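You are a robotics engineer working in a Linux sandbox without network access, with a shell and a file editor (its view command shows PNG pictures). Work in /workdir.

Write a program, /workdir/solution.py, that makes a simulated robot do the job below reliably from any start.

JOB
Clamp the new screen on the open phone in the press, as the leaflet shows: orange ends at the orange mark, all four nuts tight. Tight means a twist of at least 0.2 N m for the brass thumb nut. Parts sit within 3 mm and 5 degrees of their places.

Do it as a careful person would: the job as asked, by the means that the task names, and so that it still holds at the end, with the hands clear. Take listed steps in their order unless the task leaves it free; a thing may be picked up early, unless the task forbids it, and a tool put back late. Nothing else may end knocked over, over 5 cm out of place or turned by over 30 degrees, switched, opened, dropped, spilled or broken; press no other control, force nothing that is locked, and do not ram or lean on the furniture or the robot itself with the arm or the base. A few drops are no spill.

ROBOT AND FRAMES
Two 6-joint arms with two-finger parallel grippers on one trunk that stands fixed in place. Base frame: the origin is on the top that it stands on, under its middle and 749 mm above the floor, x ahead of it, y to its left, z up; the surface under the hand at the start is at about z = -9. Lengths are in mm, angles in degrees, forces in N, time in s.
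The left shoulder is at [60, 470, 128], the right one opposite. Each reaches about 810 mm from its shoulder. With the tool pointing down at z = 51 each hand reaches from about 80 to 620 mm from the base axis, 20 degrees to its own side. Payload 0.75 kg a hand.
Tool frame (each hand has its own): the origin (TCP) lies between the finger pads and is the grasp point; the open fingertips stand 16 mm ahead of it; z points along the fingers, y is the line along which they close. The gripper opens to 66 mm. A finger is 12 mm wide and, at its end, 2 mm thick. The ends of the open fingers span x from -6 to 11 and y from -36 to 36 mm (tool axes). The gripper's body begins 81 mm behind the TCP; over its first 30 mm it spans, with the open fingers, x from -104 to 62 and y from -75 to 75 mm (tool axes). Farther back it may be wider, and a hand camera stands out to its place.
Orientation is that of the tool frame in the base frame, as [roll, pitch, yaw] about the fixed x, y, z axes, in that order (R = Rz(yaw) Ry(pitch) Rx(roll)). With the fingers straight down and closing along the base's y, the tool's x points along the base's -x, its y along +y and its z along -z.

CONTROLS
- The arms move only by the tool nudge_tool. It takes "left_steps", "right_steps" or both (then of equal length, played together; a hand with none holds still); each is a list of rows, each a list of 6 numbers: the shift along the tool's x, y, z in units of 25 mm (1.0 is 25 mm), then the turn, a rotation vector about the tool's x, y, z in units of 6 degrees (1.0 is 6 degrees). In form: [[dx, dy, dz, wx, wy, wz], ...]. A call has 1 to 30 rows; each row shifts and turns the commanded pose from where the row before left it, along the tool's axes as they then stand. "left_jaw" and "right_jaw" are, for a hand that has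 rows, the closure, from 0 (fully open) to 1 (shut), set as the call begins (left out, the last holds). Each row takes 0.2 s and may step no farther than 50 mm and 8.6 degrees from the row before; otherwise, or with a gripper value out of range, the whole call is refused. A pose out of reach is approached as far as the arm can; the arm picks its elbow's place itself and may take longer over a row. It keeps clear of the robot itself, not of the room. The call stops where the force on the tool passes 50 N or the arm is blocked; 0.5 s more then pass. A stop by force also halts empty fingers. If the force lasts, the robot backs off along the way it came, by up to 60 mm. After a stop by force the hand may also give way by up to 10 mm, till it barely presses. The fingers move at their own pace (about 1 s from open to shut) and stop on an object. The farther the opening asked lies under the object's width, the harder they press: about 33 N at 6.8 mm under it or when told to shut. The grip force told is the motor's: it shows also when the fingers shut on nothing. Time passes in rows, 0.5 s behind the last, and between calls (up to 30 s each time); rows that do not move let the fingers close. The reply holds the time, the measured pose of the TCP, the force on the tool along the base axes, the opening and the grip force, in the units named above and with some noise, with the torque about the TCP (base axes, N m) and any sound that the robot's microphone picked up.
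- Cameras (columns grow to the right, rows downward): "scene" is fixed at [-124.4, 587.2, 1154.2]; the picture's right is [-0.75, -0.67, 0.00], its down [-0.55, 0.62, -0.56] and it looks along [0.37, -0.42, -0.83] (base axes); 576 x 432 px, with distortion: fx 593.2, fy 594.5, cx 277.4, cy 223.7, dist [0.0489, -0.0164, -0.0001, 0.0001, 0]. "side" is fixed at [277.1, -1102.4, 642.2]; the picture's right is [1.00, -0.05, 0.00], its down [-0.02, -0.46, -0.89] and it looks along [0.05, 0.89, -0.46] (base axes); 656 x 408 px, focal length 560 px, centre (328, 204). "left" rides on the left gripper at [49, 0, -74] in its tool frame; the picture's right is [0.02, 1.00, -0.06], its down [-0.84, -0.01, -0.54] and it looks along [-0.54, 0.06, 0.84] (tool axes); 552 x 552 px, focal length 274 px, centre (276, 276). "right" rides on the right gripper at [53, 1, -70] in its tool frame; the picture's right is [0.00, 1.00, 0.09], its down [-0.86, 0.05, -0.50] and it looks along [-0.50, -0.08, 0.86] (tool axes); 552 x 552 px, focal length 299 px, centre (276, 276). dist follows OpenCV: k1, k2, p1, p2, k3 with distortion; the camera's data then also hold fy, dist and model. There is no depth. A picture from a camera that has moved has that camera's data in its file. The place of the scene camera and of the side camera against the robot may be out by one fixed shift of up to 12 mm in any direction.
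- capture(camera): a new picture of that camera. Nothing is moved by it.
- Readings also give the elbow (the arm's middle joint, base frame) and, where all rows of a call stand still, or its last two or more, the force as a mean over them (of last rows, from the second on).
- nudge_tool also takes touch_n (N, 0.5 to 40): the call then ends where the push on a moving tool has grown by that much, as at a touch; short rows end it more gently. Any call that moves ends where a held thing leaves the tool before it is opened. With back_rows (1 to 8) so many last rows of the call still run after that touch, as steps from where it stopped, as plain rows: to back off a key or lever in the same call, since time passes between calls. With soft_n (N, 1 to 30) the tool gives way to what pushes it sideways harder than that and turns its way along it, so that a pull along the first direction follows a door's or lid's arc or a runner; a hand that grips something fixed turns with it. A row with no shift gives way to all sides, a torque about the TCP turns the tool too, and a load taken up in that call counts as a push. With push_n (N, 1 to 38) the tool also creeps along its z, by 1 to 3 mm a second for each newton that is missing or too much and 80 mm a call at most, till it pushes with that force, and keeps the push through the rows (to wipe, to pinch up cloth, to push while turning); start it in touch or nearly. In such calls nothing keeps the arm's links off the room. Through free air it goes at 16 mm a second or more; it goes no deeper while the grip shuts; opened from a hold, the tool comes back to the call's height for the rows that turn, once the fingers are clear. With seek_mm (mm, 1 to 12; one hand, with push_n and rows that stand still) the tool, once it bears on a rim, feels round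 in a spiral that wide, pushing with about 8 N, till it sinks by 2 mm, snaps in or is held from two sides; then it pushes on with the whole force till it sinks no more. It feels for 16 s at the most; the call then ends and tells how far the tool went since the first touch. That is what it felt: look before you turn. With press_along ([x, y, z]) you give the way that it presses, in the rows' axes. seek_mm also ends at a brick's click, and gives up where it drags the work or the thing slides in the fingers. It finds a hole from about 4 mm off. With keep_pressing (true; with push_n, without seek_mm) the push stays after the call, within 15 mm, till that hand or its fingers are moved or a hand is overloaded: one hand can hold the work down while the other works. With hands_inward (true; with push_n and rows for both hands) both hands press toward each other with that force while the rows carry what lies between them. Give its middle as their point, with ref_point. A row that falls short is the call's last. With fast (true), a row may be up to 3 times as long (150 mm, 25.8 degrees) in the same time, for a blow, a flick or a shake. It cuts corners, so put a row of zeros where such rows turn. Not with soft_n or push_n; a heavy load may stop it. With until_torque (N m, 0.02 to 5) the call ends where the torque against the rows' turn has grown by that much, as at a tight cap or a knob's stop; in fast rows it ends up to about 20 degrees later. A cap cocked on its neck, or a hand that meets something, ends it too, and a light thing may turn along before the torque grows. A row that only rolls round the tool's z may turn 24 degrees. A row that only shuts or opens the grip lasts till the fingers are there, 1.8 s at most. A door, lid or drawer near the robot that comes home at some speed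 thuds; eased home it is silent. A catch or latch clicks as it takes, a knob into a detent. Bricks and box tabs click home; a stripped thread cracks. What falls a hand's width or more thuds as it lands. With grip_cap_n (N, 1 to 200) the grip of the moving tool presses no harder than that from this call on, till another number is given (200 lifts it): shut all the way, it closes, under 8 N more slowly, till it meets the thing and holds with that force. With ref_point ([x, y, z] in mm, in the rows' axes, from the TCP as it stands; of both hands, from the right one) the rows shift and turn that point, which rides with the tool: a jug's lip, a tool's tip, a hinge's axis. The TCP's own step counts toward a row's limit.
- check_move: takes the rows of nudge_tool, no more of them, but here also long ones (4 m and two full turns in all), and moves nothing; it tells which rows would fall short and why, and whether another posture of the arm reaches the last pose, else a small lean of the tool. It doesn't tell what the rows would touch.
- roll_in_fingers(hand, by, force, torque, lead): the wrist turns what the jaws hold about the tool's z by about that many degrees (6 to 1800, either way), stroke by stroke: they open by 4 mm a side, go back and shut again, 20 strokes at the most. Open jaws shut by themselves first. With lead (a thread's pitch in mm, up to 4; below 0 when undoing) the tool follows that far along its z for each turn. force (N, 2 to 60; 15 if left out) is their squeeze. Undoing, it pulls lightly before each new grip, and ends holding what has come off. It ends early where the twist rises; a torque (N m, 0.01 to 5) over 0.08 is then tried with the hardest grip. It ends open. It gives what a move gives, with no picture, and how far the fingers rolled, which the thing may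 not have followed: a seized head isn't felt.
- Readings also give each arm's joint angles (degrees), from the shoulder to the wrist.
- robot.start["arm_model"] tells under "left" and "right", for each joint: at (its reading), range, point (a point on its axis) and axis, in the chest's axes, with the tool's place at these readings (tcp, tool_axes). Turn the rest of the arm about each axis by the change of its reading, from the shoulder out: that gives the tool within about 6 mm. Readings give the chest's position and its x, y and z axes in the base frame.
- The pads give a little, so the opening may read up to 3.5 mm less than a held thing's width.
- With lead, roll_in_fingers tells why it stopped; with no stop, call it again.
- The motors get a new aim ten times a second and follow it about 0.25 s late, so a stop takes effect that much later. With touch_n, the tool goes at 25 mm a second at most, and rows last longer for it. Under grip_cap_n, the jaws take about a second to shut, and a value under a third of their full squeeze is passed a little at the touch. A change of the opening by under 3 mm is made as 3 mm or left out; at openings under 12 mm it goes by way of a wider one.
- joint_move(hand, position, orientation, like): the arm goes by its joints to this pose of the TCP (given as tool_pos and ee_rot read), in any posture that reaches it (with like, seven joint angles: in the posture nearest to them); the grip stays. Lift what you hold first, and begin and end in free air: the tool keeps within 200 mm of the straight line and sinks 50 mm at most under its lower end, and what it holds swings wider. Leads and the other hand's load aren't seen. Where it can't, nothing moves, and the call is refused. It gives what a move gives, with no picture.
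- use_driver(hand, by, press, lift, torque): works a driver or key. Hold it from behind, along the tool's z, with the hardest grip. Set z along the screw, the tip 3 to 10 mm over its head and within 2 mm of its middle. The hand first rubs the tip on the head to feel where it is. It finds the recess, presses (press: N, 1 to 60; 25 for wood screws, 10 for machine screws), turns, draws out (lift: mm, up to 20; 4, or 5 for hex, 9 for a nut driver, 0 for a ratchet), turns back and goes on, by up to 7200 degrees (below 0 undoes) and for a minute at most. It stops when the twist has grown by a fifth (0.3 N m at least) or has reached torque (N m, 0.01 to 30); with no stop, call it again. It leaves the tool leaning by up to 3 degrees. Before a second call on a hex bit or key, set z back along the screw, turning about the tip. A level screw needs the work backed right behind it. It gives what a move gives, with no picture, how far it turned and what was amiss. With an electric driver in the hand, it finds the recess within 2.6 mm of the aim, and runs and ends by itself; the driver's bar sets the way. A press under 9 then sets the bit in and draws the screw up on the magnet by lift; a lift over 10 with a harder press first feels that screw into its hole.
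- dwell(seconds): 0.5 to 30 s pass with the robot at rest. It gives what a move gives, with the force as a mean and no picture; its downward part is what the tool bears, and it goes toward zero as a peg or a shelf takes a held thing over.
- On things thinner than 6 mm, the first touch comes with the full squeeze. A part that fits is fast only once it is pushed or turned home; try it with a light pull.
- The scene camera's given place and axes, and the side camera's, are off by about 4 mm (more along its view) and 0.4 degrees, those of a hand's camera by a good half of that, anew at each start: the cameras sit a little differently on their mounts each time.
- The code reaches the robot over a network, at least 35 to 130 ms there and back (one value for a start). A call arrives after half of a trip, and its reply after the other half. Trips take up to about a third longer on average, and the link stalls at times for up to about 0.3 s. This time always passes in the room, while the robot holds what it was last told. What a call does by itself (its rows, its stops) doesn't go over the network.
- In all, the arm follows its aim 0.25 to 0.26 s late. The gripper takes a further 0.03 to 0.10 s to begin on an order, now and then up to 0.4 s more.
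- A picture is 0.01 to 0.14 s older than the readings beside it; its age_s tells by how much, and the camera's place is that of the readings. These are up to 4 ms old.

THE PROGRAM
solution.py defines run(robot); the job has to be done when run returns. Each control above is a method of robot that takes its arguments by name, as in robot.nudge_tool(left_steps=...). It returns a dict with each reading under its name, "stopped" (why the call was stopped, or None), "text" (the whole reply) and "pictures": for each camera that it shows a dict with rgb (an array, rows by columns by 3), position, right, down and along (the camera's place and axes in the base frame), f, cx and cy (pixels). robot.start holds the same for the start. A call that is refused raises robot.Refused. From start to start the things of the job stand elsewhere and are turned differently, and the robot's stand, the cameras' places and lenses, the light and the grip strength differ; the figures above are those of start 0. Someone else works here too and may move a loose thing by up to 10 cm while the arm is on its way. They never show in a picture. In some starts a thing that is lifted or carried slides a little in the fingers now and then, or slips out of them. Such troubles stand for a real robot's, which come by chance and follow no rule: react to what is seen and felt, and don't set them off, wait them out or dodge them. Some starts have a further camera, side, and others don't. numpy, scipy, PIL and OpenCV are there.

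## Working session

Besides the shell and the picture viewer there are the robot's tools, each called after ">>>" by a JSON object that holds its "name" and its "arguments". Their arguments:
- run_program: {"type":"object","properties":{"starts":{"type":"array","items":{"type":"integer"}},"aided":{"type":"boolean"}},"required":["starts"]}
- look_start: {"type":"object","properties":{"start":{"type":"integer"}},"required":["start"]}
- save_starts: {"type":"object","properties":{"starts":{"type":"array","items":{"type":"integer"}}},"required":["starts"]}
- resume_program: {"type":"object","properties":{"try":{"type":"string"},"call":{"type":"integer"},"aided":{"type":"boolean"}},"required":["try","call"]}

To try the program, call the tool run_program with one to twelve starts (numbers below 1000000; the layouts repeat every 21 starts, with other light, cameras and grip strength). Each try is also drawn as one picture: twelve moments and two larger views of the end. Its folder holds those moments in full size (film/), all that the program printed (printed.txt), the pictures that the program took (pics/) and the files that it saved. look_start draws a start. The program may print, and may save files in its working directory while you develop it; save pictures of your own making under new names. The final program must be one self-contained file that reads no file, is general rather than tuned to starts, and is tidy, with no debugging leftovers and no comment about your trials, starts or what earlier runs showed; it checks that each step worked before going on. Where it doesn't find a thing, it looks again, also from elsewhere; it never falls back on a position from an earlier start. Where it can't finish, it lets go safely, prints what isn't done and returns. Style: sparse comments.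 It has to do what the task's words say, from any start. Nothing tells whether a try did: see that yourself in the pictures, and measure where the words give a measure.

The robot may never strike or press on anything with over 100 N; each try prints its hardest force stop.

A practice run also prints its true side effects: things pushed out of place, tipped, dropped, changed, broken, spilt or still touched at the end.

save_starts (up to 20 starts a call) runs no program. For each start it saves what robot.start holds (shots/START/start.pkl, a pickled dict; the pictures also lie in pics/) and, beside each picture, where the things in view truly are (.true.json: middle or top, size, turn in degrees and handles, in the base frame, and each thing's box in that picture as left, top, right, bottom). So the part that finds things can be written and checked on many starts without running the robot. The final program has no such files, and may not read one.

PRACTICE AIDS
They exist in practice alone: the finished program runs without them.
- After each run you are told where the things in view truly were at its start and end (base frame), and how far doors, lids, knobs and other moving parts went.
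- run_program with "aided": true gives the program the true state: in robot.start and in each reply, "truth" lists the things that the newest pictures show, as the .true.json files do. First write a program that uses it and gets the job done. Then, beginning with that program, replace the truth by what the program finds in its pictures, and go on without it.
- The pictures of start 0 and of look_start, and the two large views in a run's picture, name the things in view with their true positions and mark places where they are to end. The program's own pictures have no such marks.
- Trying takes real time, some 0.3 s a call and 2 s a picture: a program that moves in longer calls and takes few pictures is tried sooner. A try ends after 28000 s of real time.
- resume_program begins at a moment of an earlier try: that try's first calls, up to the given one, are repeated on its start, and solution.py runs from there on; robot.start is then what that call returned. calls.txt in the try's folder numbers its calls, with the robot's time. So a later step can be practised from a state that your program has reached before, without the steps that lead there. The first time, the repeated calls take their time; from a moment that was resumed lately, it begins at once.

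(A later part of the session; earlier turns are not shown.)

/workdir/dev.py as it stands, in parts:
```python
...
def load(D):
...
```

```bash
cd /workdir && ls && for f in src/*.py; do echo "#### $f"; cat $f; done
```

```text
ba.py
build.py
dev.py
hooks.py
kin.py
lay.py
layouts.pkl
m1.pkl
m1.py
m2.pkl
m2.py
m3.pkl
m3.py
m4.py
m5.py
m6.py
m7.py
mont.py
pics
runs
shots
show_truth.py
solution.py
src
start0
v
x1.py
x2.py
xlib.py
#### src/a_geom.py
"""Clamp a new screen on an open phone in the screen press."""
import itertools

import cv2
import numpy as np
from scipy.spatial import ConvexHull
from scipy.spatial.transform import Rotation

X, Y, Z = np.eye(3)
DEG = np.pi / 180
norm = np.linalg.norm


# ---------------------------------------------------------------- poses (mm, degrees)

def rot(vec):
    return cv2.Rodrigues(np.asarray(vec, float) * DEG)[0]


def rotvec(R):
    return Rotation.from_matrix(R[:3, :3]).as_rotvec(degrees=True)


def pose(p=(0, 0, 0), R=None, yaw=0.0):
    T = np.eye(4)
    T[:3, :3] = rot(Z * yaw) if R is None else R
    T[:3, 3] = p
    return T


def inv(T):
    return pose(-T[:3, :3].T @ T[:3, 3], T[:3, :3].T)


def apply(T, pts):
    return np.asarray(pts, float) @ T[:3, :3].T + T[:3, 3]


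def twist(d):
    return pose(d[:3], rot(d[3:6]))


def untwist(T):
    return np.r_[T[:3, 3], rotvec(T)]


def raised(T, dz):
    return pose(Z * dz) @ T


def yaw_of(T):
    return np.degrees(np.arctan2(T[1, 0] - T[0, 1], T[0, 0] + T[1, 1]))


def tilt_of(T):
    return np.degrees(np.arccos(np.clip(T[2, 2], -1, 1)))


def wrap(angle, period=360.0):
    return (angle + period / 2) % period - period / 2


def unit(v):
    return v / np.maximum(norm(v, axis=-1, keepdims=True), 1e-9)


#### src/b_shape.py
# ---------------------------------------------------------------- shapes of the parts

def outline(length, width, radius=0.0, at=(0, 0)):
    """Counter-clockwise corner points of a rounded rectangle."""
    pts = []
    for k, (sx, sy) in enumerate([(1, 1), (-1, 1), (-1, -1), (1, -1)]):
        for a in np.linspace(90 * k, 90 * k + 90, 4 if radius else 1) * DEG:
            pts.append([sx * (length / 2 - radius) + radius * np.cos(a),
                        sy * (width / 2 - radius) + radius * np.sin(a)])
    return np.array(pts) + at


def circle(radius, at=(0, 0), n=16):
    a = np.arange(n) * 2 * np.pi / n
    return np.c_[np.cos(a), np.sin(a)] * radius / np.cos(np.pi / n) + at


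def level(pts, z):
    return np.c_[pts, np.full(len(pts), float(z))]


class Shape:
    """Edge samples of a part, and convex solids that tell which of them are hidden."""

    def __init__(self, spacing):
        self.spacing = spacing
        self.rows = np.zeros((0, 13))
        self.rounds, self.solids, self.planes = [], [], []

    def line(self, a, b, n1, n2, weight=1.0):
        a, b = np.array(a, float), np.array(b, float)
        n = max(1, int(norm(b - a) / self.spacing + 0.37))
        pts = a + np.outer((np.arange(n) + 0.5) / n, b - a)
        rest = np.tile(np.r_[unit(b - a), n1, n2, weight], (n, 1))
        self.rows = np.vstack([self.rows, np.c_[pts, rest]])

    def loop(self, pts, z, face=Z, walled=False, weight=1.0):
        pts = level(pts, z)
        for a, b in zip(pts, np.roll(pts, -1, 0)):
            self.line(a, b, face, np.cross(unit(b - a), Z) if walled else face, weight)

    def solid(self, pts):
        self.solids.append(np.array(pts, float))
        self.planes.append(np.unique(ConvexHull(pts).equations.round(4), axis=0))

    def prism(self, pts, z0, z1, top=1.0, foot=0.5, upright=0.0):
        self.solid(np.vstack([level(pts, z0), level(pts, z1)]))
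        if top:
            self.loop(pts, z1, Z, True, top)
        if foot:
            self.loop(pts, z0, -Z, True, foot)
        if upright:
            normals = np.cross(unit(level(np.roll(pts, -1, 0) - pts, 0)), Z)
            for p, n1, n2 in zip(pts, normals, np.roll(normals, 1, 0)):
                self.line([*p, z0], [*p, z1], n1, n2, upright)

    def cylinder(self, at, radius, z0, z1, top=1.0, foot=0.5, side=1.0, n=16):
        self.prism(circle(radius, at, n), z0, z1, top, foot)
        count = max(1, int((z1 - z0) / 2.5 + 0.37))
        for z in z0 + (np.arange(count) + 0.5) / count * (z1 - z0):
            self.rounds.append([*at, z, radius, side])

    def samples(self, eye):
        """All edge points, their tangents and weights; those facing away weigh nothing."""
        pts, tangent, n1, n2, weight = np.split(self.rows, [3, 6, 9, 12], axis=1)
        sight = unit(eye - pts)
        facing = np.maximum((n1 * sight).sum(1), (n2 * sight).sum(1))
        weight = weight[:, 0] * (facing > 0.1)
        if self.rounds:
            axis, radius, side = np.split(np.array(self.rounds), [3, 4], axis=1)
            flat = (eye - axis) * [1, 1, 0]
            c = np.minimum(radius / (norm(flat, axis=1, keepdims=True) + 1e-6), 1)
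            mid = axis + unit(flat) * radius * c
            off = np.cross(Z, unit(flat)) * radius * np.sqrt(1 - c * c)
            side = side[:, 0] * (c[:, 0] < 0.8) * np.minimum(1, 1.5 * norm(unit(eye - axis)[:, :2], axis=1))
            pts = np.vstack([pts, mid + off, mid - off])
            tangent = np.vstack([tangent, np.tile(Z, (2 * len(mid), 1))])
            weight = np.r_[weight, side, side]
        return pts, tangent, weight

    def hides(self, eye, pts, grow=-0.25):
        hidden = np.zeros(len(pts), bool)
        for planes in self.planes:
            start = pts @ planes[:, :3].T + planes[:, 3] - grow
            slope = (eye - pts) @ planes[:, :3].T
            slope[np.abs(slope) < 1e-9] = 1e-9
            t = -start / slope
            enter = np.where(slope < 0, t, 0).max(1).clip(0)
            leave = np.where(slope > 0, t, 1).min(1).clip(None, 1)
            hidden |= enter < leave
        return hidden


#### src/b_tparts.py
DECK, POST_TOP, STUD_TOP = 12.0, 44.1, 63.2
STUDS = [(38.0 * a, 47.0 * b) for a in (-1, 1) for b in (-1, 1)]


def press_shape():
    s = Shape(4)
    s.prism(outline(178.4, 123, 5), 0, DECK - 0.15, foot=0.2)
    s.loop(outline(8.2, 58.4, 1, (83.2, 0)), DECK)
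    s.loop(outline(51.3, 8.7, 0, (0, -51.8)), DECK)
    for x, y in STUDS:
        a, b = np.sign([x, y])
        s.cylinder((x, y), 6.95, DECK, POST_TOP, top=0.6, foot=0.2, side=0.5)
        s.cylinder((x, y), 2.8, POST_TOP, STUD_TOP, top=0.3, foot=0, side=0.5, n=8)
        s.cylinder((55 * a, 17 * b), 2.1, DECK, 18.1, top=0.6, foot=0.3, side=0.6, n=8)
        s.prism(outline(9.6, 2, 0, (17.6 * a, 19.4 * b)), DECK, 13.1, top=0.3, foot=0.3)
        if b > 0:
            s.prism(outline(2, 40.8, 0, (23.4 * a, 0)), DECK, 13.1, top=0.3, foot=0.3)
    return s


def nest_shape():
    s = Shape(2.5)
    s.prism(outline(25, 70), 0, 7.7, top=0, foot=0.7, upright=1)
    s.line([-12.5, -35, 7.7], [-12.5, 35, 7.7], Z, -X, 0.7)
    s.solid([[x, y, z] for y in (-35, 35) for x, z in [(12.5, 7.7), (12.5, 29), (5.1, 29), (3.1, 25.6), (3.1, 7.7)]])
    s.loop(outline(7.4, 70, 0, (8.8, 0)), 29, Z, True)
    for z in (7.7, 25.6):
        s.line([3.1, -29.7, z], [3.1, 29.7, z], -X, -X, 0.3)
    for a in (-1, 1):
        profile = [(35, 7.7), (35, 29), (31.7, 29), (29.7, 25.6), (29.7, 7.7)]
        s.solid([[x, a * y, z] for x in (-10.6, 3.1) for y, z in profile])
        s.loop(outline(13.7, 3.3, 0, (-3.75, 33.35 * a)), 29, Z, True)
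        s.line([12.5, 35 * a, 7.7], [12.5, 35 * a, 29], X, a * Y)
        s.line([-10.6, 35 * a, 7.7], [-10.6, 35 * a, 29], -X, a * Y)
        s.line([-10.6, 29.7 * a, 7.7], [-10.6, 29.7 * a, 25.6], -X, -a * Y, 0.5)
        s.loop(circle(3.4, (-4.55, 17 * a), 12), 7.7, weight=0.7)
    return s


def slab_shape(length, width, height, radius, prints=()):
    s = Shape(2.5 if length > 60 else 1.5)
    s.prism(outline(length, width, radius), 0, height)
    for pts in prints:
        s.loop(pts, height)
    return s


def bar_shape():
    s = Shape(2)
    s.prism(outline(18, 116), 0, 9, foot=0.7, upright=1)
    for y in (-47, 47):
        s.loop(circle(3.8, (0, y)), 9)
    return s


def nut_shape():
    s = Shape(2)
    s.cylinder((0, 0), 13.2, 4, 13.2, top=0, foot=0.4, n=32)
    s.loop(circle(12.8, n=40), 14)
    s.loop(circle(3.2), 14)
    return s


def finger_shape(opening):
    s = Shape(2)
    for a in (-1, 1):
        def at(*pts):
            return (np.array(pts) + [0, opening / 2, 0]) * [1, a, 1]
        far, near, outer = at([-1.3, 0, 14.5], [8.65, 0, 14.5], [8.65, 1.35, 14.5])
        ends = at([-14.3, 2.1, -40], [19.9, 0, -30], [19.9, 13.95, -30])
        for p, q, weight in [(far, near, 3), (near, outer, 2), (far, ends[0], 1), (near, ends[1], 0.3), (outer, ends[2], 1)]:
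            s.line(p, q, -Z, -Z, weight)
        s.solids.append(at([-2, 0, 15], [9, 0, 15], [9, 1.6, 15], [-20, 1, -60], [28, 0, -60], [28, 23, -60]))
        s.solids.append(at(*itertools.product((-24, 20), (-6, 25), (-58, -80))))
    return s


#### src/c_kin.py
# ---------------------------------------------------------------- arm kinematics

UPPER_ARM, FOREARM, HAND = np.array([59.55, 0.0, 300.0]), 300.05, 199.7
LOW = np.array([-170, -100, 24, -170, -100, -171.0])
HIGH = np.array([170, 68, 176, 170, 123, 171.0])
TOOL_AXES = np.array([[0, 0, 1], [0, 1, 0], [-1, 0, 0.0]])
POINT_DOWN = np.diag([-1.0, 1, -1])


def tool_down(p, yaw, pitch=0.0):
    """Fingers down, the camera looking toward yaw; pitch leans the fingers that way too."""
    return pose(p, rot(Z * yaw) @ rot(-Y * pitch) @ POINT_DOWN)


class Chain:
    def __init__(self, shoulder, sign):
        self.shoulder, self.sign = np.array(shoulder, float), sign

    def frames(self, q):
        """The tool pose, and a point and the direction of each joint's axis."""
        s, R, p = self.sign, np.eye(3), self.shoulder
        points, axes = [], []
        links = [0 * X, UPPER_ARM, FOREARM * X, 0 * X, 0 * X, HAND * X]
        for axis, angle, link in zip([s * Z, Y, Y, s * X, Y, s * X], q - 90 * np.eye(6)[2], links):
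            points.append(p)
            axes.append(R @ axis)
            R = R @ rot(axis * angle)
            p = p + R @ link
        return pose(p, R @ TOOL_AXES), np.array(points), np.array(axes)

    def forward(self, q):
        return self.frames(q)[0]

    def inverse(self, T):
        w = T[:3, 3] - HAND * T[:3, 2] - self.shoulder
        upper, bend = norm(UPPER_ARM), np.arctan2(UPPER_ARM[0], UPPER_ARM[2])
        c = (w @ w - upper ** 2 - FOREARM ** 2) / (2 * upper * FOREARM)
        elbow = np.arccos(np.clip(c, -1, 1))
        waist = np.arctan2(w[1], w[0])
        lean = np.arctan2(norm(w[:2]), w[2]) - np.arctan2(FOREARM * np.sin(elbow), upper + FOREARM * np.cos(elbow))
        M = (rot(Z * waist / DEG) @ rot(Y * ((lean + elbow) / DEG - 90))).T @ T[:3, :3] @ TOOL_AXES.T
        wrist = np.arctan2(M[1, 0], -M[2, 0]), np.arccos(np.clip(M[0, 0], -1, 1)), np.arctan2(M[0, 1], M[0, 2])
        s = self.sign
        return np.degrees([s * waist, lean - bend, elbow + bend, s * wrist[0], wrist[1], s * wrist[2]])


#### src/d_view.py
# ---------------------------------------------------------------- fitting shapes to pictures

def sample(image, uv):
    uv = np.ascontiguousarray(uv, np.float32)
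    return cv2.remap(image, uv, None, cv2.INTER_LINEAR, borderMode=cv2.BORDER_CONSTANT)


class Fit:
    def __init__(self, T, score=0.0, count=0, info=None, scale=1.0):
        self.T, self.score, self.count, self.scale = T, score, count, scale
        self.info = np.zeros((6, 6)) if info is None else info


class View:
    """One picture. T is the camera's pose; `free` masks out what the hand covers."""

    def __init__(self, picture):
        self.rgb = np.ascontiguousarray(picture["rgb"], np.uint8)
        self.f = np.array([picture["f"], picture.get("fy", picture["f"])], float)
        self.c = np.array([picture["cx"], picture["cy"]], float) - 0.5
        self.k = np.array(picture.get("dist", [0, 0]), float)[:2]
        u, _, vt = np.linalg.svd(np.array([picture[k] for k in ("right", "down", "along")]).T)
        self.T = pose(picture["position"], u @ vt)
        self.free = np.zeros(self.rgb.shape[:2], np.float32)
        self.free[3:-3, 3:-3] = 1
        soft = cv2.GaussianBlur(np.log(self.rgb.astype(np.float32) + 30), (0, 0), 0.8)
        self.gx = cv2.Scharr(soft, cv2.CV_32F, 1, 0, scale=1 / 32)
        self.gy = cv2.Scharr(soft, cv2.CV_32F, 0, 1, scale=1 / 32)
        self.grain = max(0.018, 3.5 * float(np.median(norm(self.gx[::4, ::4], axis=2))))

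    def pixels(self, cam_pts):
        xy = cam_pts[..., :2] / np.maximum(cam_pts[..., 2:], 1.0)
        r2 = np.minimum((xy * xy).sum(-1, keepdims=True), 1.5)
        return xy * (1 + self.k[0] * r2 + self.k[1] * r2 * r2) * self.f + self.c

    def project(self, pts):
        return self.pixels(apply(inv(self.T), pts))

    def sees(self, pts):
        return sample(self.free, self.project(pts)[None])[0] > 0.9

    def cover(self, shape, T):
        for solid in shape.solids:
            hull = cv2.convexHull(self.project(apply(T, solid)).clip(-9000, 9000).astype(np.int32))
            cv2.fillConvexPoly(self.free, hull, 0)
            cv2.polylines(self.free, [hull], True, 0, 7)

    def strength(self, uv, normal):
        """Edge strength across the normal, and its worth between 0 and 1."""
        gx, gy = sample(self.gx, uv), sample(self.gy, uv)
        nx, ny = normal[..., :1], normal[..., 1:]
        across = ((gx * nx + gy * ny) ** 2).sum(-1)
        along = ((gx * ny - gy * nx) ** 2).sum(-1)
        return np.sqrt(across), across / (across + 4 * along + self.grain ** 2) * sample(self.free, uv)

    def edges(self, shape, T, scale, others=()):
        """Visible edge points (part frame, scaled), their pixels, normals and weights."""
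        eye = apply(inv(T), self.T[:3, 3]) / scale
        pts, tangent, weight = shape.samples(eye)
        keep = (weight > 0) & self.sees(apply(T, pts * scale))
        keep[keep] = ~shape.hides(eye, pts[keep])
        for other, at in others:
            local = apply(inv(at) @ T, pts[keep] * scale) / scale
            keep[keep] = ~other.hides(apply(inv(at), self.T[:3, 3]) / scale, local)
        self.kept = np.flatnonzero(keep)
        pts, tangent, weight = pts[keep] * scale, tangent[keep], weight[keep]
        M = inv(self.T) @ T
        uv = self.pixels(apply(M, pts))
        along = unit(self.pixels(apply(M, pts + 0.1 * tangent)) - uv)
        return pts, uv, along[:, ::-1] * [1, -1], weight

    def peaks(self, uv, normal, reach):
        steps = np.arange(-reach - 1, reach + 1.1, 1.0)
        size, worth = self.strength(uv[:, None] + normal[:, None] * steps[:, None], normal[:, None])
        a, b, c = size[:, :-2], size[:, 1:-1], size[:, 2:]
        top = (b >= a) & (b > c)
        offset = steps[1:-1] + np.where(top, 0.5 * (a - c) / np.minimum(a - 2 * b + c, -1e-9), 0)
        rival = cv2.dilate(b, np.ones((1, 9), np.uint8)) + 1e-9
        return offset, worth[:, 1:-1] * top * np.sqrt(b / rival)

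    def fit(self, shape, T, scale, sigma, blur=4.0, others=(), prior=None, pivot=None, stretch=0.0):
        """Pull the shape onto the picture's edges.

        sigma is how far the pose may be from `prior`, along and about the axes of `pivot`.
        """
        prior = T if prior is None else prior
        pivot = prior if pivot is None else pivot
        into = inv(pivot) @ prior
        cam = inv(self.T) @ pivot
        d = np.r_[untwist(inv(pivot) @ T @ inv(into)), 0.0]
        stiff = np.diag(1 / np.r_[sigma, max(stretch, 1e-5)] ** 2)
        while True:
            pts, uv, normal, weight = self.edges(shape, pivot @ twist(d) @ into, scale * (1 + d[6]), others)
            if len(pts) < 8:
                return Fit(T, scale=scale)
            pts = pts / (1 + d[6])
            offset, worth = self.peaks(uv, normal, np.ceil(2.5 * blur))
            for _ in range(4):
                D = twist(d)
                arm = apply(into, pts * (1 + d[6])) @ D[:3, :3].T
                q = apply(cam, arm + D[:3, 3])
                gap = offset - ((self.pixels(q) - uv) * normal).sum(1)[:, None]
                like = worth * np.exp(-0.5 * (gap / blur) ** 2)
                total = like.sum(1) + 1e-9
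                residual = (like * gap).sum(1) / total
                g = normal * self.f / q[:, 2:]
                g = np.c_[g, -(g * q[:, :2]).sum(1) / q[:, 2]] @ cam[:3, :3]
                J = np.c_[g, np.cross(arm, g) * DEG, (g * (pts @ (D @ into)[:3, :3].T)).sum(1)]
                w = weight * total / (total + 0.25) / (2.0 * blur) ** 2
                info = J.T @ (J * w[:, None])
                d += np.linalg.solve(info + stiff, J.T @ (w * residual) - stiff @ d)
            if blur <= 0.9:
                break
            blur = max(0.9, blur * 0.6)
        self.match = (self.kept, self.pixels(q) + normal * residual[:, None], normal, w)
        score = (weight * like.max(1)).sum() / weight.sum()
        return Fit(pivot @ twist(d) @ into, score, weight.sum(), info[:6, :6], scale * (1 + d[6]))

    def search(self, shape, T, scale, shift, turns=(0,), step=1.5, others=(), count=3):
        """Slide and turn the shape in its own plane; the poses whose edges match best."""
        grid = np.arange(-shift, shift + 0.01, step)
        grid = level(np.stack(np.meshgrid(grid, grid), -1).reshape(-1, 2), 0)
        found = []
        for turn in turns:
            at = T @ pose(yaw=turn)
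            pts, _, normal, weight = self.edges(shape, at, scale, others)
            if len(pts) < 8:
                continue
            some = np.linspace(0, len(pts) - 1, min(len(pts), 120)).astype(int)
            uv = self.pixels(apply(inv(self.T) @ at, pts[some] + grid[:, None]))
            worth = self.strength(uv, normal[None, some].astype(np.float32))[1]
            score = worth @ weight[some] / weight[some].sum()
            found += [(score[i], at @ pose(grid[i])) for i in np.argsort(-score)[:4 * count]]
        best = []
        for _, at in sorted(found, key=lambda item: -item[0]):
            if all(norm(untwist(inv(other) @ at) * [1, 1, 1, 0, 0, 0.3]) > 2 * step for other in best):
                best.append(at)
            if len(best) == count:
                break
        return best


#### src/e_arm.py
# ---------------------------------------------------------------- one arm

OPEN = 66.0
STIFFNESS = np.array([43, 265, 227, 78, 37, 10.4]) * 1000 * DEG


class Trouble(Exception):
    pass


class Arm:
    """Moves the true tool pose, making up for joint offsets, sag and friction."""

    def __init__(self, robot, side):
        self.robot, self.side = robot, side
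        self.sign = 1 if side == "right" else -1
        shoulder = np.add(robot.start["arm_model"][side]["point"][1], np.round(robot.start["chest position"]))
        self.chain = Chain(shoulder, self.sign)
        self.errors = np.zeros(15)  # joint offsets, flex under weight, camera mount
        self.slack = np.array([[0, 1.0, 0.65, 0, 0, 0], [0.35, 0.65, 0.5, 0.1, 0.25, 0.35]]).T
        self.slack_cov = np.tile(np.diag([0.3, 0.15]) ** 2, (6, 1, 1))
        self.read(robot.start)
        self.aim = None
        self.mount = inv(self.chain.forward(self.q)) @ View(robot.start["pictures"][side]).T

    def read(self, reply):
        self.reply = reply
        self.width = reply[self.side + "_gripper_width"]
        q = np.delete(np.array(reply[self.side + "_joint angles"], float), 2)
        R = Rotation.from_euler("xyz", reply[self.side + "_ee_rot"], degrees=True).as_matrix()
        T = self.chain.forward(q)
        gap = np.r_[reply[self.side + "_tool_pos"] - T[:3, 3], rotvec(R @ T[:3, :3].T)]
        J = self.jacobian(q)
        self.q = q + np.linalg.solve(J.T @ J + np.eye(6), J.T @ gap)

    def jacobian(self, q, point=None):
        T, points, axes = self.chain.frames(q)
        return np.c_[np.cross(axes, (T[:3, 3] if point is None else point) - points) * DEG, axes].T

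    def loads(self, q):
        """How much the arm's weight pulls on each joint, as a share of the usual."""
        T, points, axes = self.chain.frames(q)
        mass = [0.4 * points[2] + 0.6 * points[3]] * 2 + [points[3]] + [T[:3, 3]] * 3
        return (np.cross(mass - points, -Z) * axes).sum(1) / [1, 350, 300, 200, 200, 1]

    def error_map(self, q):
        return np.c_[np.eye(6), self.loads(q)[:, None] * np.eye(3)[[0, 0, 1, 2, 2, 2]]]

    def tool(self, q=None):
        q = self.q if q is None else q
        return self.chain.forward(q + self.error_map(q) @ self.errors[:9])

    def camera(self, q=None):
        return self.tool(q) @ self.mount @ twist(self.errors[9:])

    def joints(self, T):
        q = self.chain.inverse(T)
        return q - self.error_map(q - self.errors[:6]) @ self.errors[:9]

    def margin(self, T):
        """Degrees left to the nearest joint limit; below zero the pose is out of reach."""
        q = self.joints(T)
        return min((q - LOW).min(), (HIGH - q).min())

    def sag(self, q):
        return self.slack[:, 0] + [0, 1.0, 0.65, 0, 0, 0] * (self.loads(q) - 1) + [0, 0, 0, 0.5, 1.0, 0] * self.loads(q)

    def call(self, name, **args):
        self.read(getattr(self.robot, name)(**args))
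        if self.reply["stopped"] or "short" in self.reply["text"]:
            self.aim = None

    def jump(self, q):
        """Joint move to an absolute aim."""
        aim = np.clip(q - self.sag(q), LOW - 1.5, HIGH + 1.5)
        T = self.chain.forward(aim)
        self.aim = aim
        try:
            self.call("joint_move", hand=self.side, position=T[:3, 3].tolist(), like=np.insert(aim, 2, 0).tolist(),
                      orientation=Rotation.from_matrix(T[:3, :3]).as_euler("xyz", degrees=True).tolist())
        except self.robot.Refused as refusal:
            self.aim = None
            raise Trouble(f"the {self.side} arm finds no way ({refusal})")

    def send(self, aims, **extra):
        """Play a list of joint aims as rows."""
        rows, T = [], self.chain.forward(self.aim)
        for aim in aims:
            aim = np.clip(aim, LOW - 1.5, HIGH + 1.5)
            step = untwist(inv(T) @ self.chain.forward(aim))
            pieces = int(max(norm(step[:3]) / 45, norm(step[3:]) / 8)) + 1
            for k in range(1, pieces + 1):
                after = self.chain.forward(self.aim + (aim - self.aim) * k / pieces)
                rows.append((untwist(inv(T) @ after) / [25, 25, 25, 6, 6, 6]).tolist())
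                T = after
            self.aim = aim
        for first in range(0, len(rows), 30):
            self.call("nudge_tool", **{self.side + "_steps": rows[first:first + 30]}, **extra)
            if self.aim is None:
                break

    def follow(self, path, rest=1, learn=True, force=None, **extra):
        """Lead the joints along a path, each aimed ahead by the width of its friction."""
        if self.aim is None:
            self.jump(self.q)
        if self.aim is None:
            raise Trouble(f"the {self.side} arm is blocked")
        start, last, way, run, aims = self.q, self.q, np.zeros(6), np.zeros(6), []
        needed = np.abs(np.array(path) - start).max(0) > [0.02, 0.02, 0.03, 0.04, 0.04, 0.1]
        for q in path:
            new_way = np.where(np.abs(q - last) > 0.004, np.sign(q - last), way) * needed
            run = np.where(new_way == way, run, 0) + np.abs(q - last)
            way, last = new_way, q
            if not aims:
                aims.append(start - self.sag(start) + 0.8 * way * self.slack[:, 1])
            aims.append(q - self.sag(q) + way * self.slack[:, 1])
        if force is not None:
            aims.append(aims[-1] + self.jacobian(last)[:3].T @ force / DEG / STIFFNESS)
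        self.send(aims + aims[-1:] * rest, **extra)
        if learn and self.aim is not None:
            self.learn(start, way, run)

    def learn(self, start, way, run):
        lag = self.q - self.aim - self.sag(self.q) + way * self.slack[:, 1]
        drift = min(0.2, 0.01 * np.abs(self.q - start).max()) + 0.015
        for j in range(6):
            self.slack_cov[j] += np.diag([drift, 0.4 * drift]) ** 2
            moved = abs(self.q[j] - start[j]) > 0.07
            if way[j] and (moved or (lag[j] * way[j] < 0 and run[j] > 0.04)):
                h = np.array([1, -way[j]])
                gain = self.slack_cov[j] @ h / (h @ self.slack_cov[j] @ h + 0.05 ** 2)
                self.slack[j] += gain * np.clip(lag[j], -0.6, 0.6)
                self.slack_cov[j] -= np.outer(gain, h @ self.slack_cov[j])
        self.slack[:, 1] = self.slack[:, 1].clip(0, 1.6)

    def line(self, T, step):
        here = self.tool()
        shift, turn = T[:3, 3] - here[:3, 3], rotvec(T @ inv(here))
        n = int(max(norm(shift) / step, norm(turn) / min(7, step))) + 1
        return [self.joints(pose(here[:3, 3] + shift * k / n, rot(turn * k / n) @ here[:3, :3])) for k in range(1, n + 1)]

    def glide(self, T, step=12.0, **options):
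        self.follow(self.line(T, step), **options)

    def settle(self, T, tolerance=0.4, tries=4):
        for _ in range(tries):
            here = self.tool()
            miss = (T[:3, 3] - here[:3, 3]) * [1, 1, 0.5]
            if norm(miss) < tolerance and norm(rotvec(T @ inv(here))) < tolerance:
                break
            self.glide(T)

    def jaws(self, width, squeeze=200, rows=6):
        extra = {self.side + "_jaw": float(np.clip(1 - width / OPEN, 0, 1)), "grip_cap_n": squeeze}
        self.follow([self.q], rest=rows - 2, learn=False, **extra)

    def look(self):
        view = View(self.robot.capture(camera=self.side)["pictures"][self.side])
        view.arm, view.q, view.T = self, self.q, self.camera()
        view.cover(finger_shape(self.width), self.tool())
        return view

    def find_mount(self, view):
        """Where the camera sits on the hand, from the open fingers in its picture."""
        view.T, fingers = self.mount, finger_shape(self.width)
        sight = pose(R=self.mount[:3, :3])
        starts = [sight @ pose(p) @ inv(sight) for p in itertools.product((-3, 0, 3), repeat=3)]
        best = max((view.fit(fingers, T, 1, [2.5, 2.5, 2.5, 0.2, 0.2, 0.2], 4, prior=np.eye(4)) for T in starts),
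                   key=lambda fit: fit.score)
        return best.score, inv(best.T) @ self.mount
```

```bash
cd /workdir && for f in build.py hooks.py dev.py x1.py mont.py ba.py; do echo "#### $f"; cat $f; done
```

```text
#### build.py
import glob,sys
s=''.join(open(f).read() for f in sorted(glob.glob('/workdir/src/*.py')))
if len(sys.argv)>1:
    for f in sys.argv[2:]: s+='\n'+open(f).read()
    s+=open('/workdir/hooks.py').read()
open('/workdir/solution.py','w').write(s.rstrip()+'\n');compile(s,'s','exec')
#### hooks.py

# ======== development hooks
import pickle, time, traceback
np.set_printoptions(precision=2, suppress=True, linewidth=200)
OUT=open('out.txt','w');CALLS=[]
def dbg(*a): print(f'[{len(CALLS)}]',*a,file=OUT,flush=True)
class Spy:
    def __init__(s,r): s._r=r;s.start=r.start;s.Refused=r.Refused;s.truth=r.start.get('truth');s.t=0
    def __getattr__(s,name):
        f=getattr(s._r,name)
        def g(**kw):
            try: o=f(**kw)
            except s._r.Refused as e:
                CALLS.append((name,kw,str(e)));dbg('REFUSED',name,e);raise
            CALLS.append((name,kw,{k:({c:{a:b for a,b in p.items() if a!='rgb'} for c,p in v.items()} if k=='pictures' else v) for k,v in o.items()}))
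            s.truth=o.get('truth',s.truth);s.t=o.get('time_s',s.t)
            extra=[l for l in o['text'].split('\n') if not l.startswith(('left_','right_','chest','time_s','taken','every row')) and 'joints allow' not in l]
            if extra or o['stopped']: dbg('  reply',name,o['stopped'],extra)
            return o
        return g
_run=run
def run(robot):
    global SPY
    SPY=Spy(robot);t=time.process_time()
    try: _run(SPY)
    except Exception: dbg(traceback.format_exc());print('CRASH')
    dbg('cpu',round(time.process_time()-t),'t',SPY.t)
    pickle.dump((robot.start,CALLS),open('calls.pkl','wb'))
#### dev.py
import glob,pickle,sys,time,os
for f in sorted(glob.glob('/workdir/src/*.py')): exec(compile(open(f).read(),f,'exec'))
from mont import mont
np.set_printoptions(precision=2, suppress=True, linewidth=170)
def overlay(v,items,k=2,crop=None):
    im=cv2.resize(v.rgb[...,::-1],None,fx=k,fy=k,interpolation=cv2.INTER_CUBIC)
    for shape,T,s,*o in items:
        _,uv,n,w=v.edges(shape,T,s,*o)
        for p in uv: cv2.circle(im,tuple(np.round(((p+.5)*k-.5)*16).astype(int)),14,(0,255,0) if shape is items[0][0] else (255,0,255),-1,cv2.LINE_AA,4)
    if crop is not None:
        c=np.clip(np.array(crop[0]).astype(int)-crop[1],0,552-2*crop[1])*k;im=im[c[1]:c[1]+2*crop[1]*k,c[0]:c[0]+2*crop[1]*k]
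    return im
def rect(v,T,s,z,L,W,k):
    g=np.stack(np.meshgrid((np.arange(L*k)+.5)/k-L/2,W/2-(np.arange(W*k)+.5)/k),-1)
    p=np.concatenate([g,np.full(g.shape[:2]+(1,),z)],-1)*s
    im=sample(v.rgb[...,::-1].copy(),v.project(apply(T,p)))
    return im
def ticks(im,L,W,k):
    im=im.copy()
    for x in range(-100,101,10):
        u=int((x+L/2)*k);cv2.line(im,(u,0),(u,8),(0,255,255));cv2.putText(im,str(x),(u-10,20),0,.35,(0,255,255))
        w=int((W/2-x)*k);cv2.line(im,(0,w),(8,w),(0,255,255));cv2.putText(im,str(x),(10,w+4),0,.35,(0,255,255))
        for y in range(-100,101,10): cv2.circle(im,(u,int((W/2-y)*k)),1,(0,255,255),-1)
    return im
def tpose(t): return pose([*t['centre'][:2],t['foot_top_z'][0]],yaw=t['yaw'])
class Rb: pass
def load(D):
    st,calls=pickle.load(open(D+'/calls.pkl','rb'));r=Rb();r.start=st
    files=[f for f in sorted(glob.glob(D+'/pics/*.png'),key=lambda f:int(os.path.basename(f).split('_')[0])) if not os.path.basename(f).startswith('000')]
    k=0
    for n,kw,o in calls:
        if n=='capture' and not isinstance(o,str):
            if k<len(files): o['file']=files[k]
            k+=1
    return r,calls
def picture(o):
    c=list(o['pictures'])[0];return dict(o['pictures'][c],rgb=cv2.imread(o['file'])[...,::-1])
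def last(k=1): return sorted(glob.glob('/workdir/runs/*'),key=lambda f:int(os.path.basename(f).split('_')[0]))[-k]
#### x1.py
def run(robot):
    L,R=Arm(robot,'left'),Arm(robot,'right')
    b=np.array([t for t in robot.start['truth'] if t['name']=='press base'][0]['centre'])*[1,1,0]
    park=lambda A:A.jump(A.joints(tool_down([300,-470*A.sign,230],0)))
    def shot(A,T):
        if A.margin(T)<0: dbg('unreachable',T[:3,3]);return
        try: A.jump(A.joints(T))
        except Trouble: return
        A.follow([A.q],rest=0);A.look()
    park(L)
    for A,poses in((R,[(330,-250,220,0,0),(370,-100,220,0,10),(200,-180,220,0,0),(270,-60,220,60,5)]),(L,[(400,360,220,0,0),(480,340,230,0,15),(220,400,220,-60,-10),(130,250,220,-90,0),(220,220,220,0,0),(380,180,220,0,5),(280,100,220,-60,5)])):
        for x,y,z,yaw,pitch in poses: shot(A,tool_down([x,y,z],yaw,pitch))
        out=unit((b-A.chain.shoulder)*[1,1,0]);head=np.degrees(np.arctan2(out[1],out[0]))
        for turn,lean,dist in((0,0,230),(0,25,200),(80,12,210),(-80,12,210),(-150,25,200)):
            for extra in range(0,40,4):
                Rm=rot(np.cross(out,Z)*(lean+extra))@tool_down(Z,head+turn)[:3,:3]
                T=pose(b+Z*10-Rm@(A.mount[:3,3]+unit(np.array([-.33,0,.94]))*dist),Rm)
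                if A.margin(T)>3: shot(A,T);break
        park(A)
#### mont.py
import sys,cv2,numpy as np,glob
def mont(files,cols,scale,out='v/a.png',flip=True):
    ims=[]
    for f in files:
        im=cv2.imread(f) if isinstance(f,str) else f
        if flip: im=im[::-1,::-1]
        im=cv2.resize(im,None,fx=scale,fy=scale,interpolation=cv2.INTER_CUBIC if scale>1 else cv2.INTER_AREA)
        if isinstance(f,str): cv2.putText(im,f.split('/')[-1][:-4],(4,16),0,.5,(0,255,255),1)
        ims.append(im)
    while len(ims)%cols: ims.append(ims[0]*0)
    cv2.imwrite(out,np.vstack([np.hstack(ims[i:i+cols]) for i in range(0,len(ims),cols)]))
if __name__=='__main__': mont(sys.argv[3:],int(sys.argv[1]),float(sys.argv[2]))
#### ba.py
from dev import *
from scipy.optimize import least_squares
def darkmask(v):
    dark=cv2.dilate(cv2.erode((cv2.GaussianBlur(v.rgb,(0,0),1.5).max(2)<55).astype(np.uint8),np.ones((9,9),np.uint8)),np.ones((17,17),np.uint8));v.free*=1-dark
def bundle(make,P,views,Ts,s,blurs=(3,2,1.5,1.2,1,1),sig=[5,5,5,3,3,3],psig=1.0,prior=None):
    keys=list(P);x=np.array([P[k] for k in keys],float)
    ss=s if hasattr(s,'__len__') else [s]*len(views)
    for blur in blurs:
        S=make(**dict(zip(keys,x)));Sd=[make(**dict(zip(keys,x+1e-4*e))) for e in np.eye(len(x))]
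        H=np.eye(len(x))/psig**2;g=np.zeros(len(x));sc=[]
        for i,v in enumerate(views):
            s=ss[i]
            f=v.fit(S,Ts[i],s,sig,blur,prior=prior);Ts[i]=f.T;sc.append(f.score)
            if f.count==0: continue
            idx,tgt,n,w=v.match;eye=apply(inv(f.T),v.T[:3,3])/s
            r=lambda S,T:((v.project(apply(T,S.samples(eye)[0][idx]*s))-tgt)*n).sum(1)
            r0=r(S,f.T)
            A=np.array([(r(D,f.T)-r0)/1e-4 if len(D.rows)==len(S.rows) and len(D.rounds)==len(S.rounds) else r0*0 for D in Sd]).T;Bm=np.array([(r(S,f.T@twist(1e-3*e))-r0)/1e-3 for e in np.eye(6)]).T
            W=np.sqrt(w)[:,None]*3;A*=W;Bm*=W;r0=r0*W[:,0]
            Pm=np.linalg.solve(Bm.T@Bm+np.diag(1/np.array(sig)**2),Bm.T)
            H+=A.T@A-A.T@Bm@Pm@A;g+=A.T@r0-A.T@Bm@Pm@r0
            if prior is not None: K=np.diag(1/np.array(sig)**2);g-=A.T@Bm@np.linalg.solve(Bm.T@Bm+K,K@untwist(inv(prior)@f.T))
        x=x-np.linalg.solve(H,g)
    sd=np.sqrt(np.diag(np.linalg.inv(H)))
    print(np.array(sc[:24]));print(', '.join(f'{k}={a:.2f}({b:.2f})' for k,a,b in zip(keys,x,sd)))
    return make(**dict(zip(keys,x)))
```

View /workdir/start0/pics/000_scene.png

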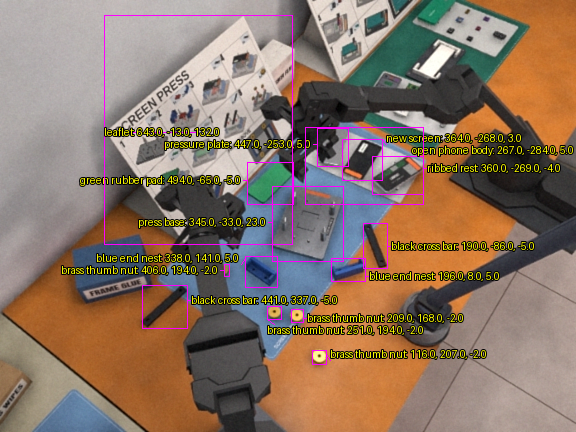

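```bash
cd /workdir && ls runs && ls runs/010_start1/pics | head -60 && python3 mont.py 6 0.5 $(ls runs/010_start1/pics/*.png | grep -v 000_) && python3 -c "
import pickle
st,calls=pickle.load(open('runs/010_start1/calls.pkl','rb'))
for t in st['truth']: print(t)
"
```

```text
003_start0
004_start0
005_start12
006_start3
007_start3
008_start3
009_start3
010_start1
010_start10
010_start13
010_start15
010_start16
010_start18
010_start4
010_start5
010_start7
010_start8
000_left.json
000_left.png
000_right.json
000_right.png
000_scene.json
000_scene.png
000_side.json
000_side.png
004_right.json
004_right.png
008_right.json
008_right.png
011_right.json
011_right.png
015_right.json
015_right.png
018_right.json
018_right.png
022_right.json
022_right.png
025_right.json
025_right.png
029_right.json
029_right.png
032_right.json
032_right.png
037_left.json
037_left.png
040_left.json
040_left.png
044_left.json
044_left.png
047_left.json
047_left.png
051_left.json
051_left.png
054_left.json
054_left.png
058_left.json
058_left.png
061_left.json
061_left.png
064_left.json
064_left.png
068_left.json
068_left.png
072_left.json
072_left.png
075_left.json
075_left.png
{'name': 'press base', 'centre': [293.0, 77.0, 25.0], 'size': [175.0, 120.0, 61.0], 'yaw': 93.0, 'tilt': 0, 'foot_top_z': [-6.0, 55.0]}
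{'name': 'blue end nest', 'centre': [183.0, -7.0, 8.0], 'size': [24.0, 68.0, 28.0], 'yaw': -144.0, 'tilt': 0, 'foot_top_z': [-6.0, 22.0]}
{'name': 'blue end nest', 'centre': [28.0, 316.0, 8.0], 'size': [24.0, 68.0, 28.0], 'yaw': -161.0, 'tilt': 0, 'foot_top_z': [-6.0, 22.0]}
{'name': 'red bed block', 'centre': [122.0, 88.0, -2.0], 'size': [43.0, 35.0, 8.0], 'yaw': -69.0, 'tilt': 0, 'foot_top_z': [-6.0, 2.0]}
{'name': 'open phone body', 'centre': [259.0, -181.0, 9.0], 'size': [120.0, 56.0, 7.0], 'yaw': -90.0, 'tilt': 0, 'foot_top_z': [6.0, 12.0]}
{'name': 'new screen', 'centre': [342.0, -173.0, 7.0], 'size': [120.0, 56.0, 3.0], 'yaw': 106.0, 'tilt': 0, 'foot_top_z': [6.0, 8.0]}
{'name': 'green rubber pad', 'centre': [417.0, 55.0, -2.0], 'size': [119.0, 55.0, 8.0], 'yaw': -73.0, 'tilt': 0, 'foot_top_z': [-6.0, 2.0]}
{'name': 'pressure plate', 'centre': [441.0, -162.0, 9.0], 'size': [120.0, 56.0, 6.0], 'yaw': 115.0, 'tilt': 0, 'foot_top_z': [6.0, 11.0]}
{'name': 'black cross bar', 'centre': [252.0, 252.0, -2.0], 'size': [17.0, 113.0, 9.0], 'yaw': -70.0, 'tilt': 0, 'foot_top_z': [-6.0, 3.0]}
{'name': 'black cross bar', 'centre': [266.0, 438.0, -2.0], 'size': [17.0, 113.0, 9.0], 'yaw': 32.0, 'tilt': 0, 'foot_top_z': [-6.0, 3.0]}
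{'name': 'brass thumb nut', 'centre': [205.0, 290.0, 1.0], 'size': [26.0, 26.0, 14.0], 'yaw': 82.0, 'tilt': 0, 'foot_top_z': [-6.0, 8.0]}
{'name': 'brass thumb nut', 'centre': [89.0, 340.0, 1.0], 'size': [26.0, 26.0, 14.0], 'yaw': 159.0, 'tilt': 0, 'foot_top_z': [-6.0, 8.0]}
{'name': 'brass thumb nut', 'centre': [358.0, 288.0, 1.0], 'size': [26.0, 26.0, 14.0], 'yaw': 173.0, 'tilt': 0, 'foot_top_z': [-6.0, 8.0]}
{'name': 'brass thumb nut', 'centre': [175.0, 377.0, 1.0], 'size': [26.0, 26.0, 14.0], 'yaw': -23.0, 'tilt': 0, 'foot_top_z': [-6.0, 8.0]}
{'name': 'green main board', 'centre': [401.0, -454.0, 7.0], 'size': [30.0, 51.0, 4.0], 'yaw': -67.0, 'tilt': 0, 'foot_top_z': [5.0, 9.0]}
{'name': 'brown link board', 'centre': [326.0, -439.0, 5.0], 'size': [82.0, 9.0, 3.0], 'yaw': -67.0, 'tilt': 0, 'foot_top_z': [4.0, 7.0]}
```

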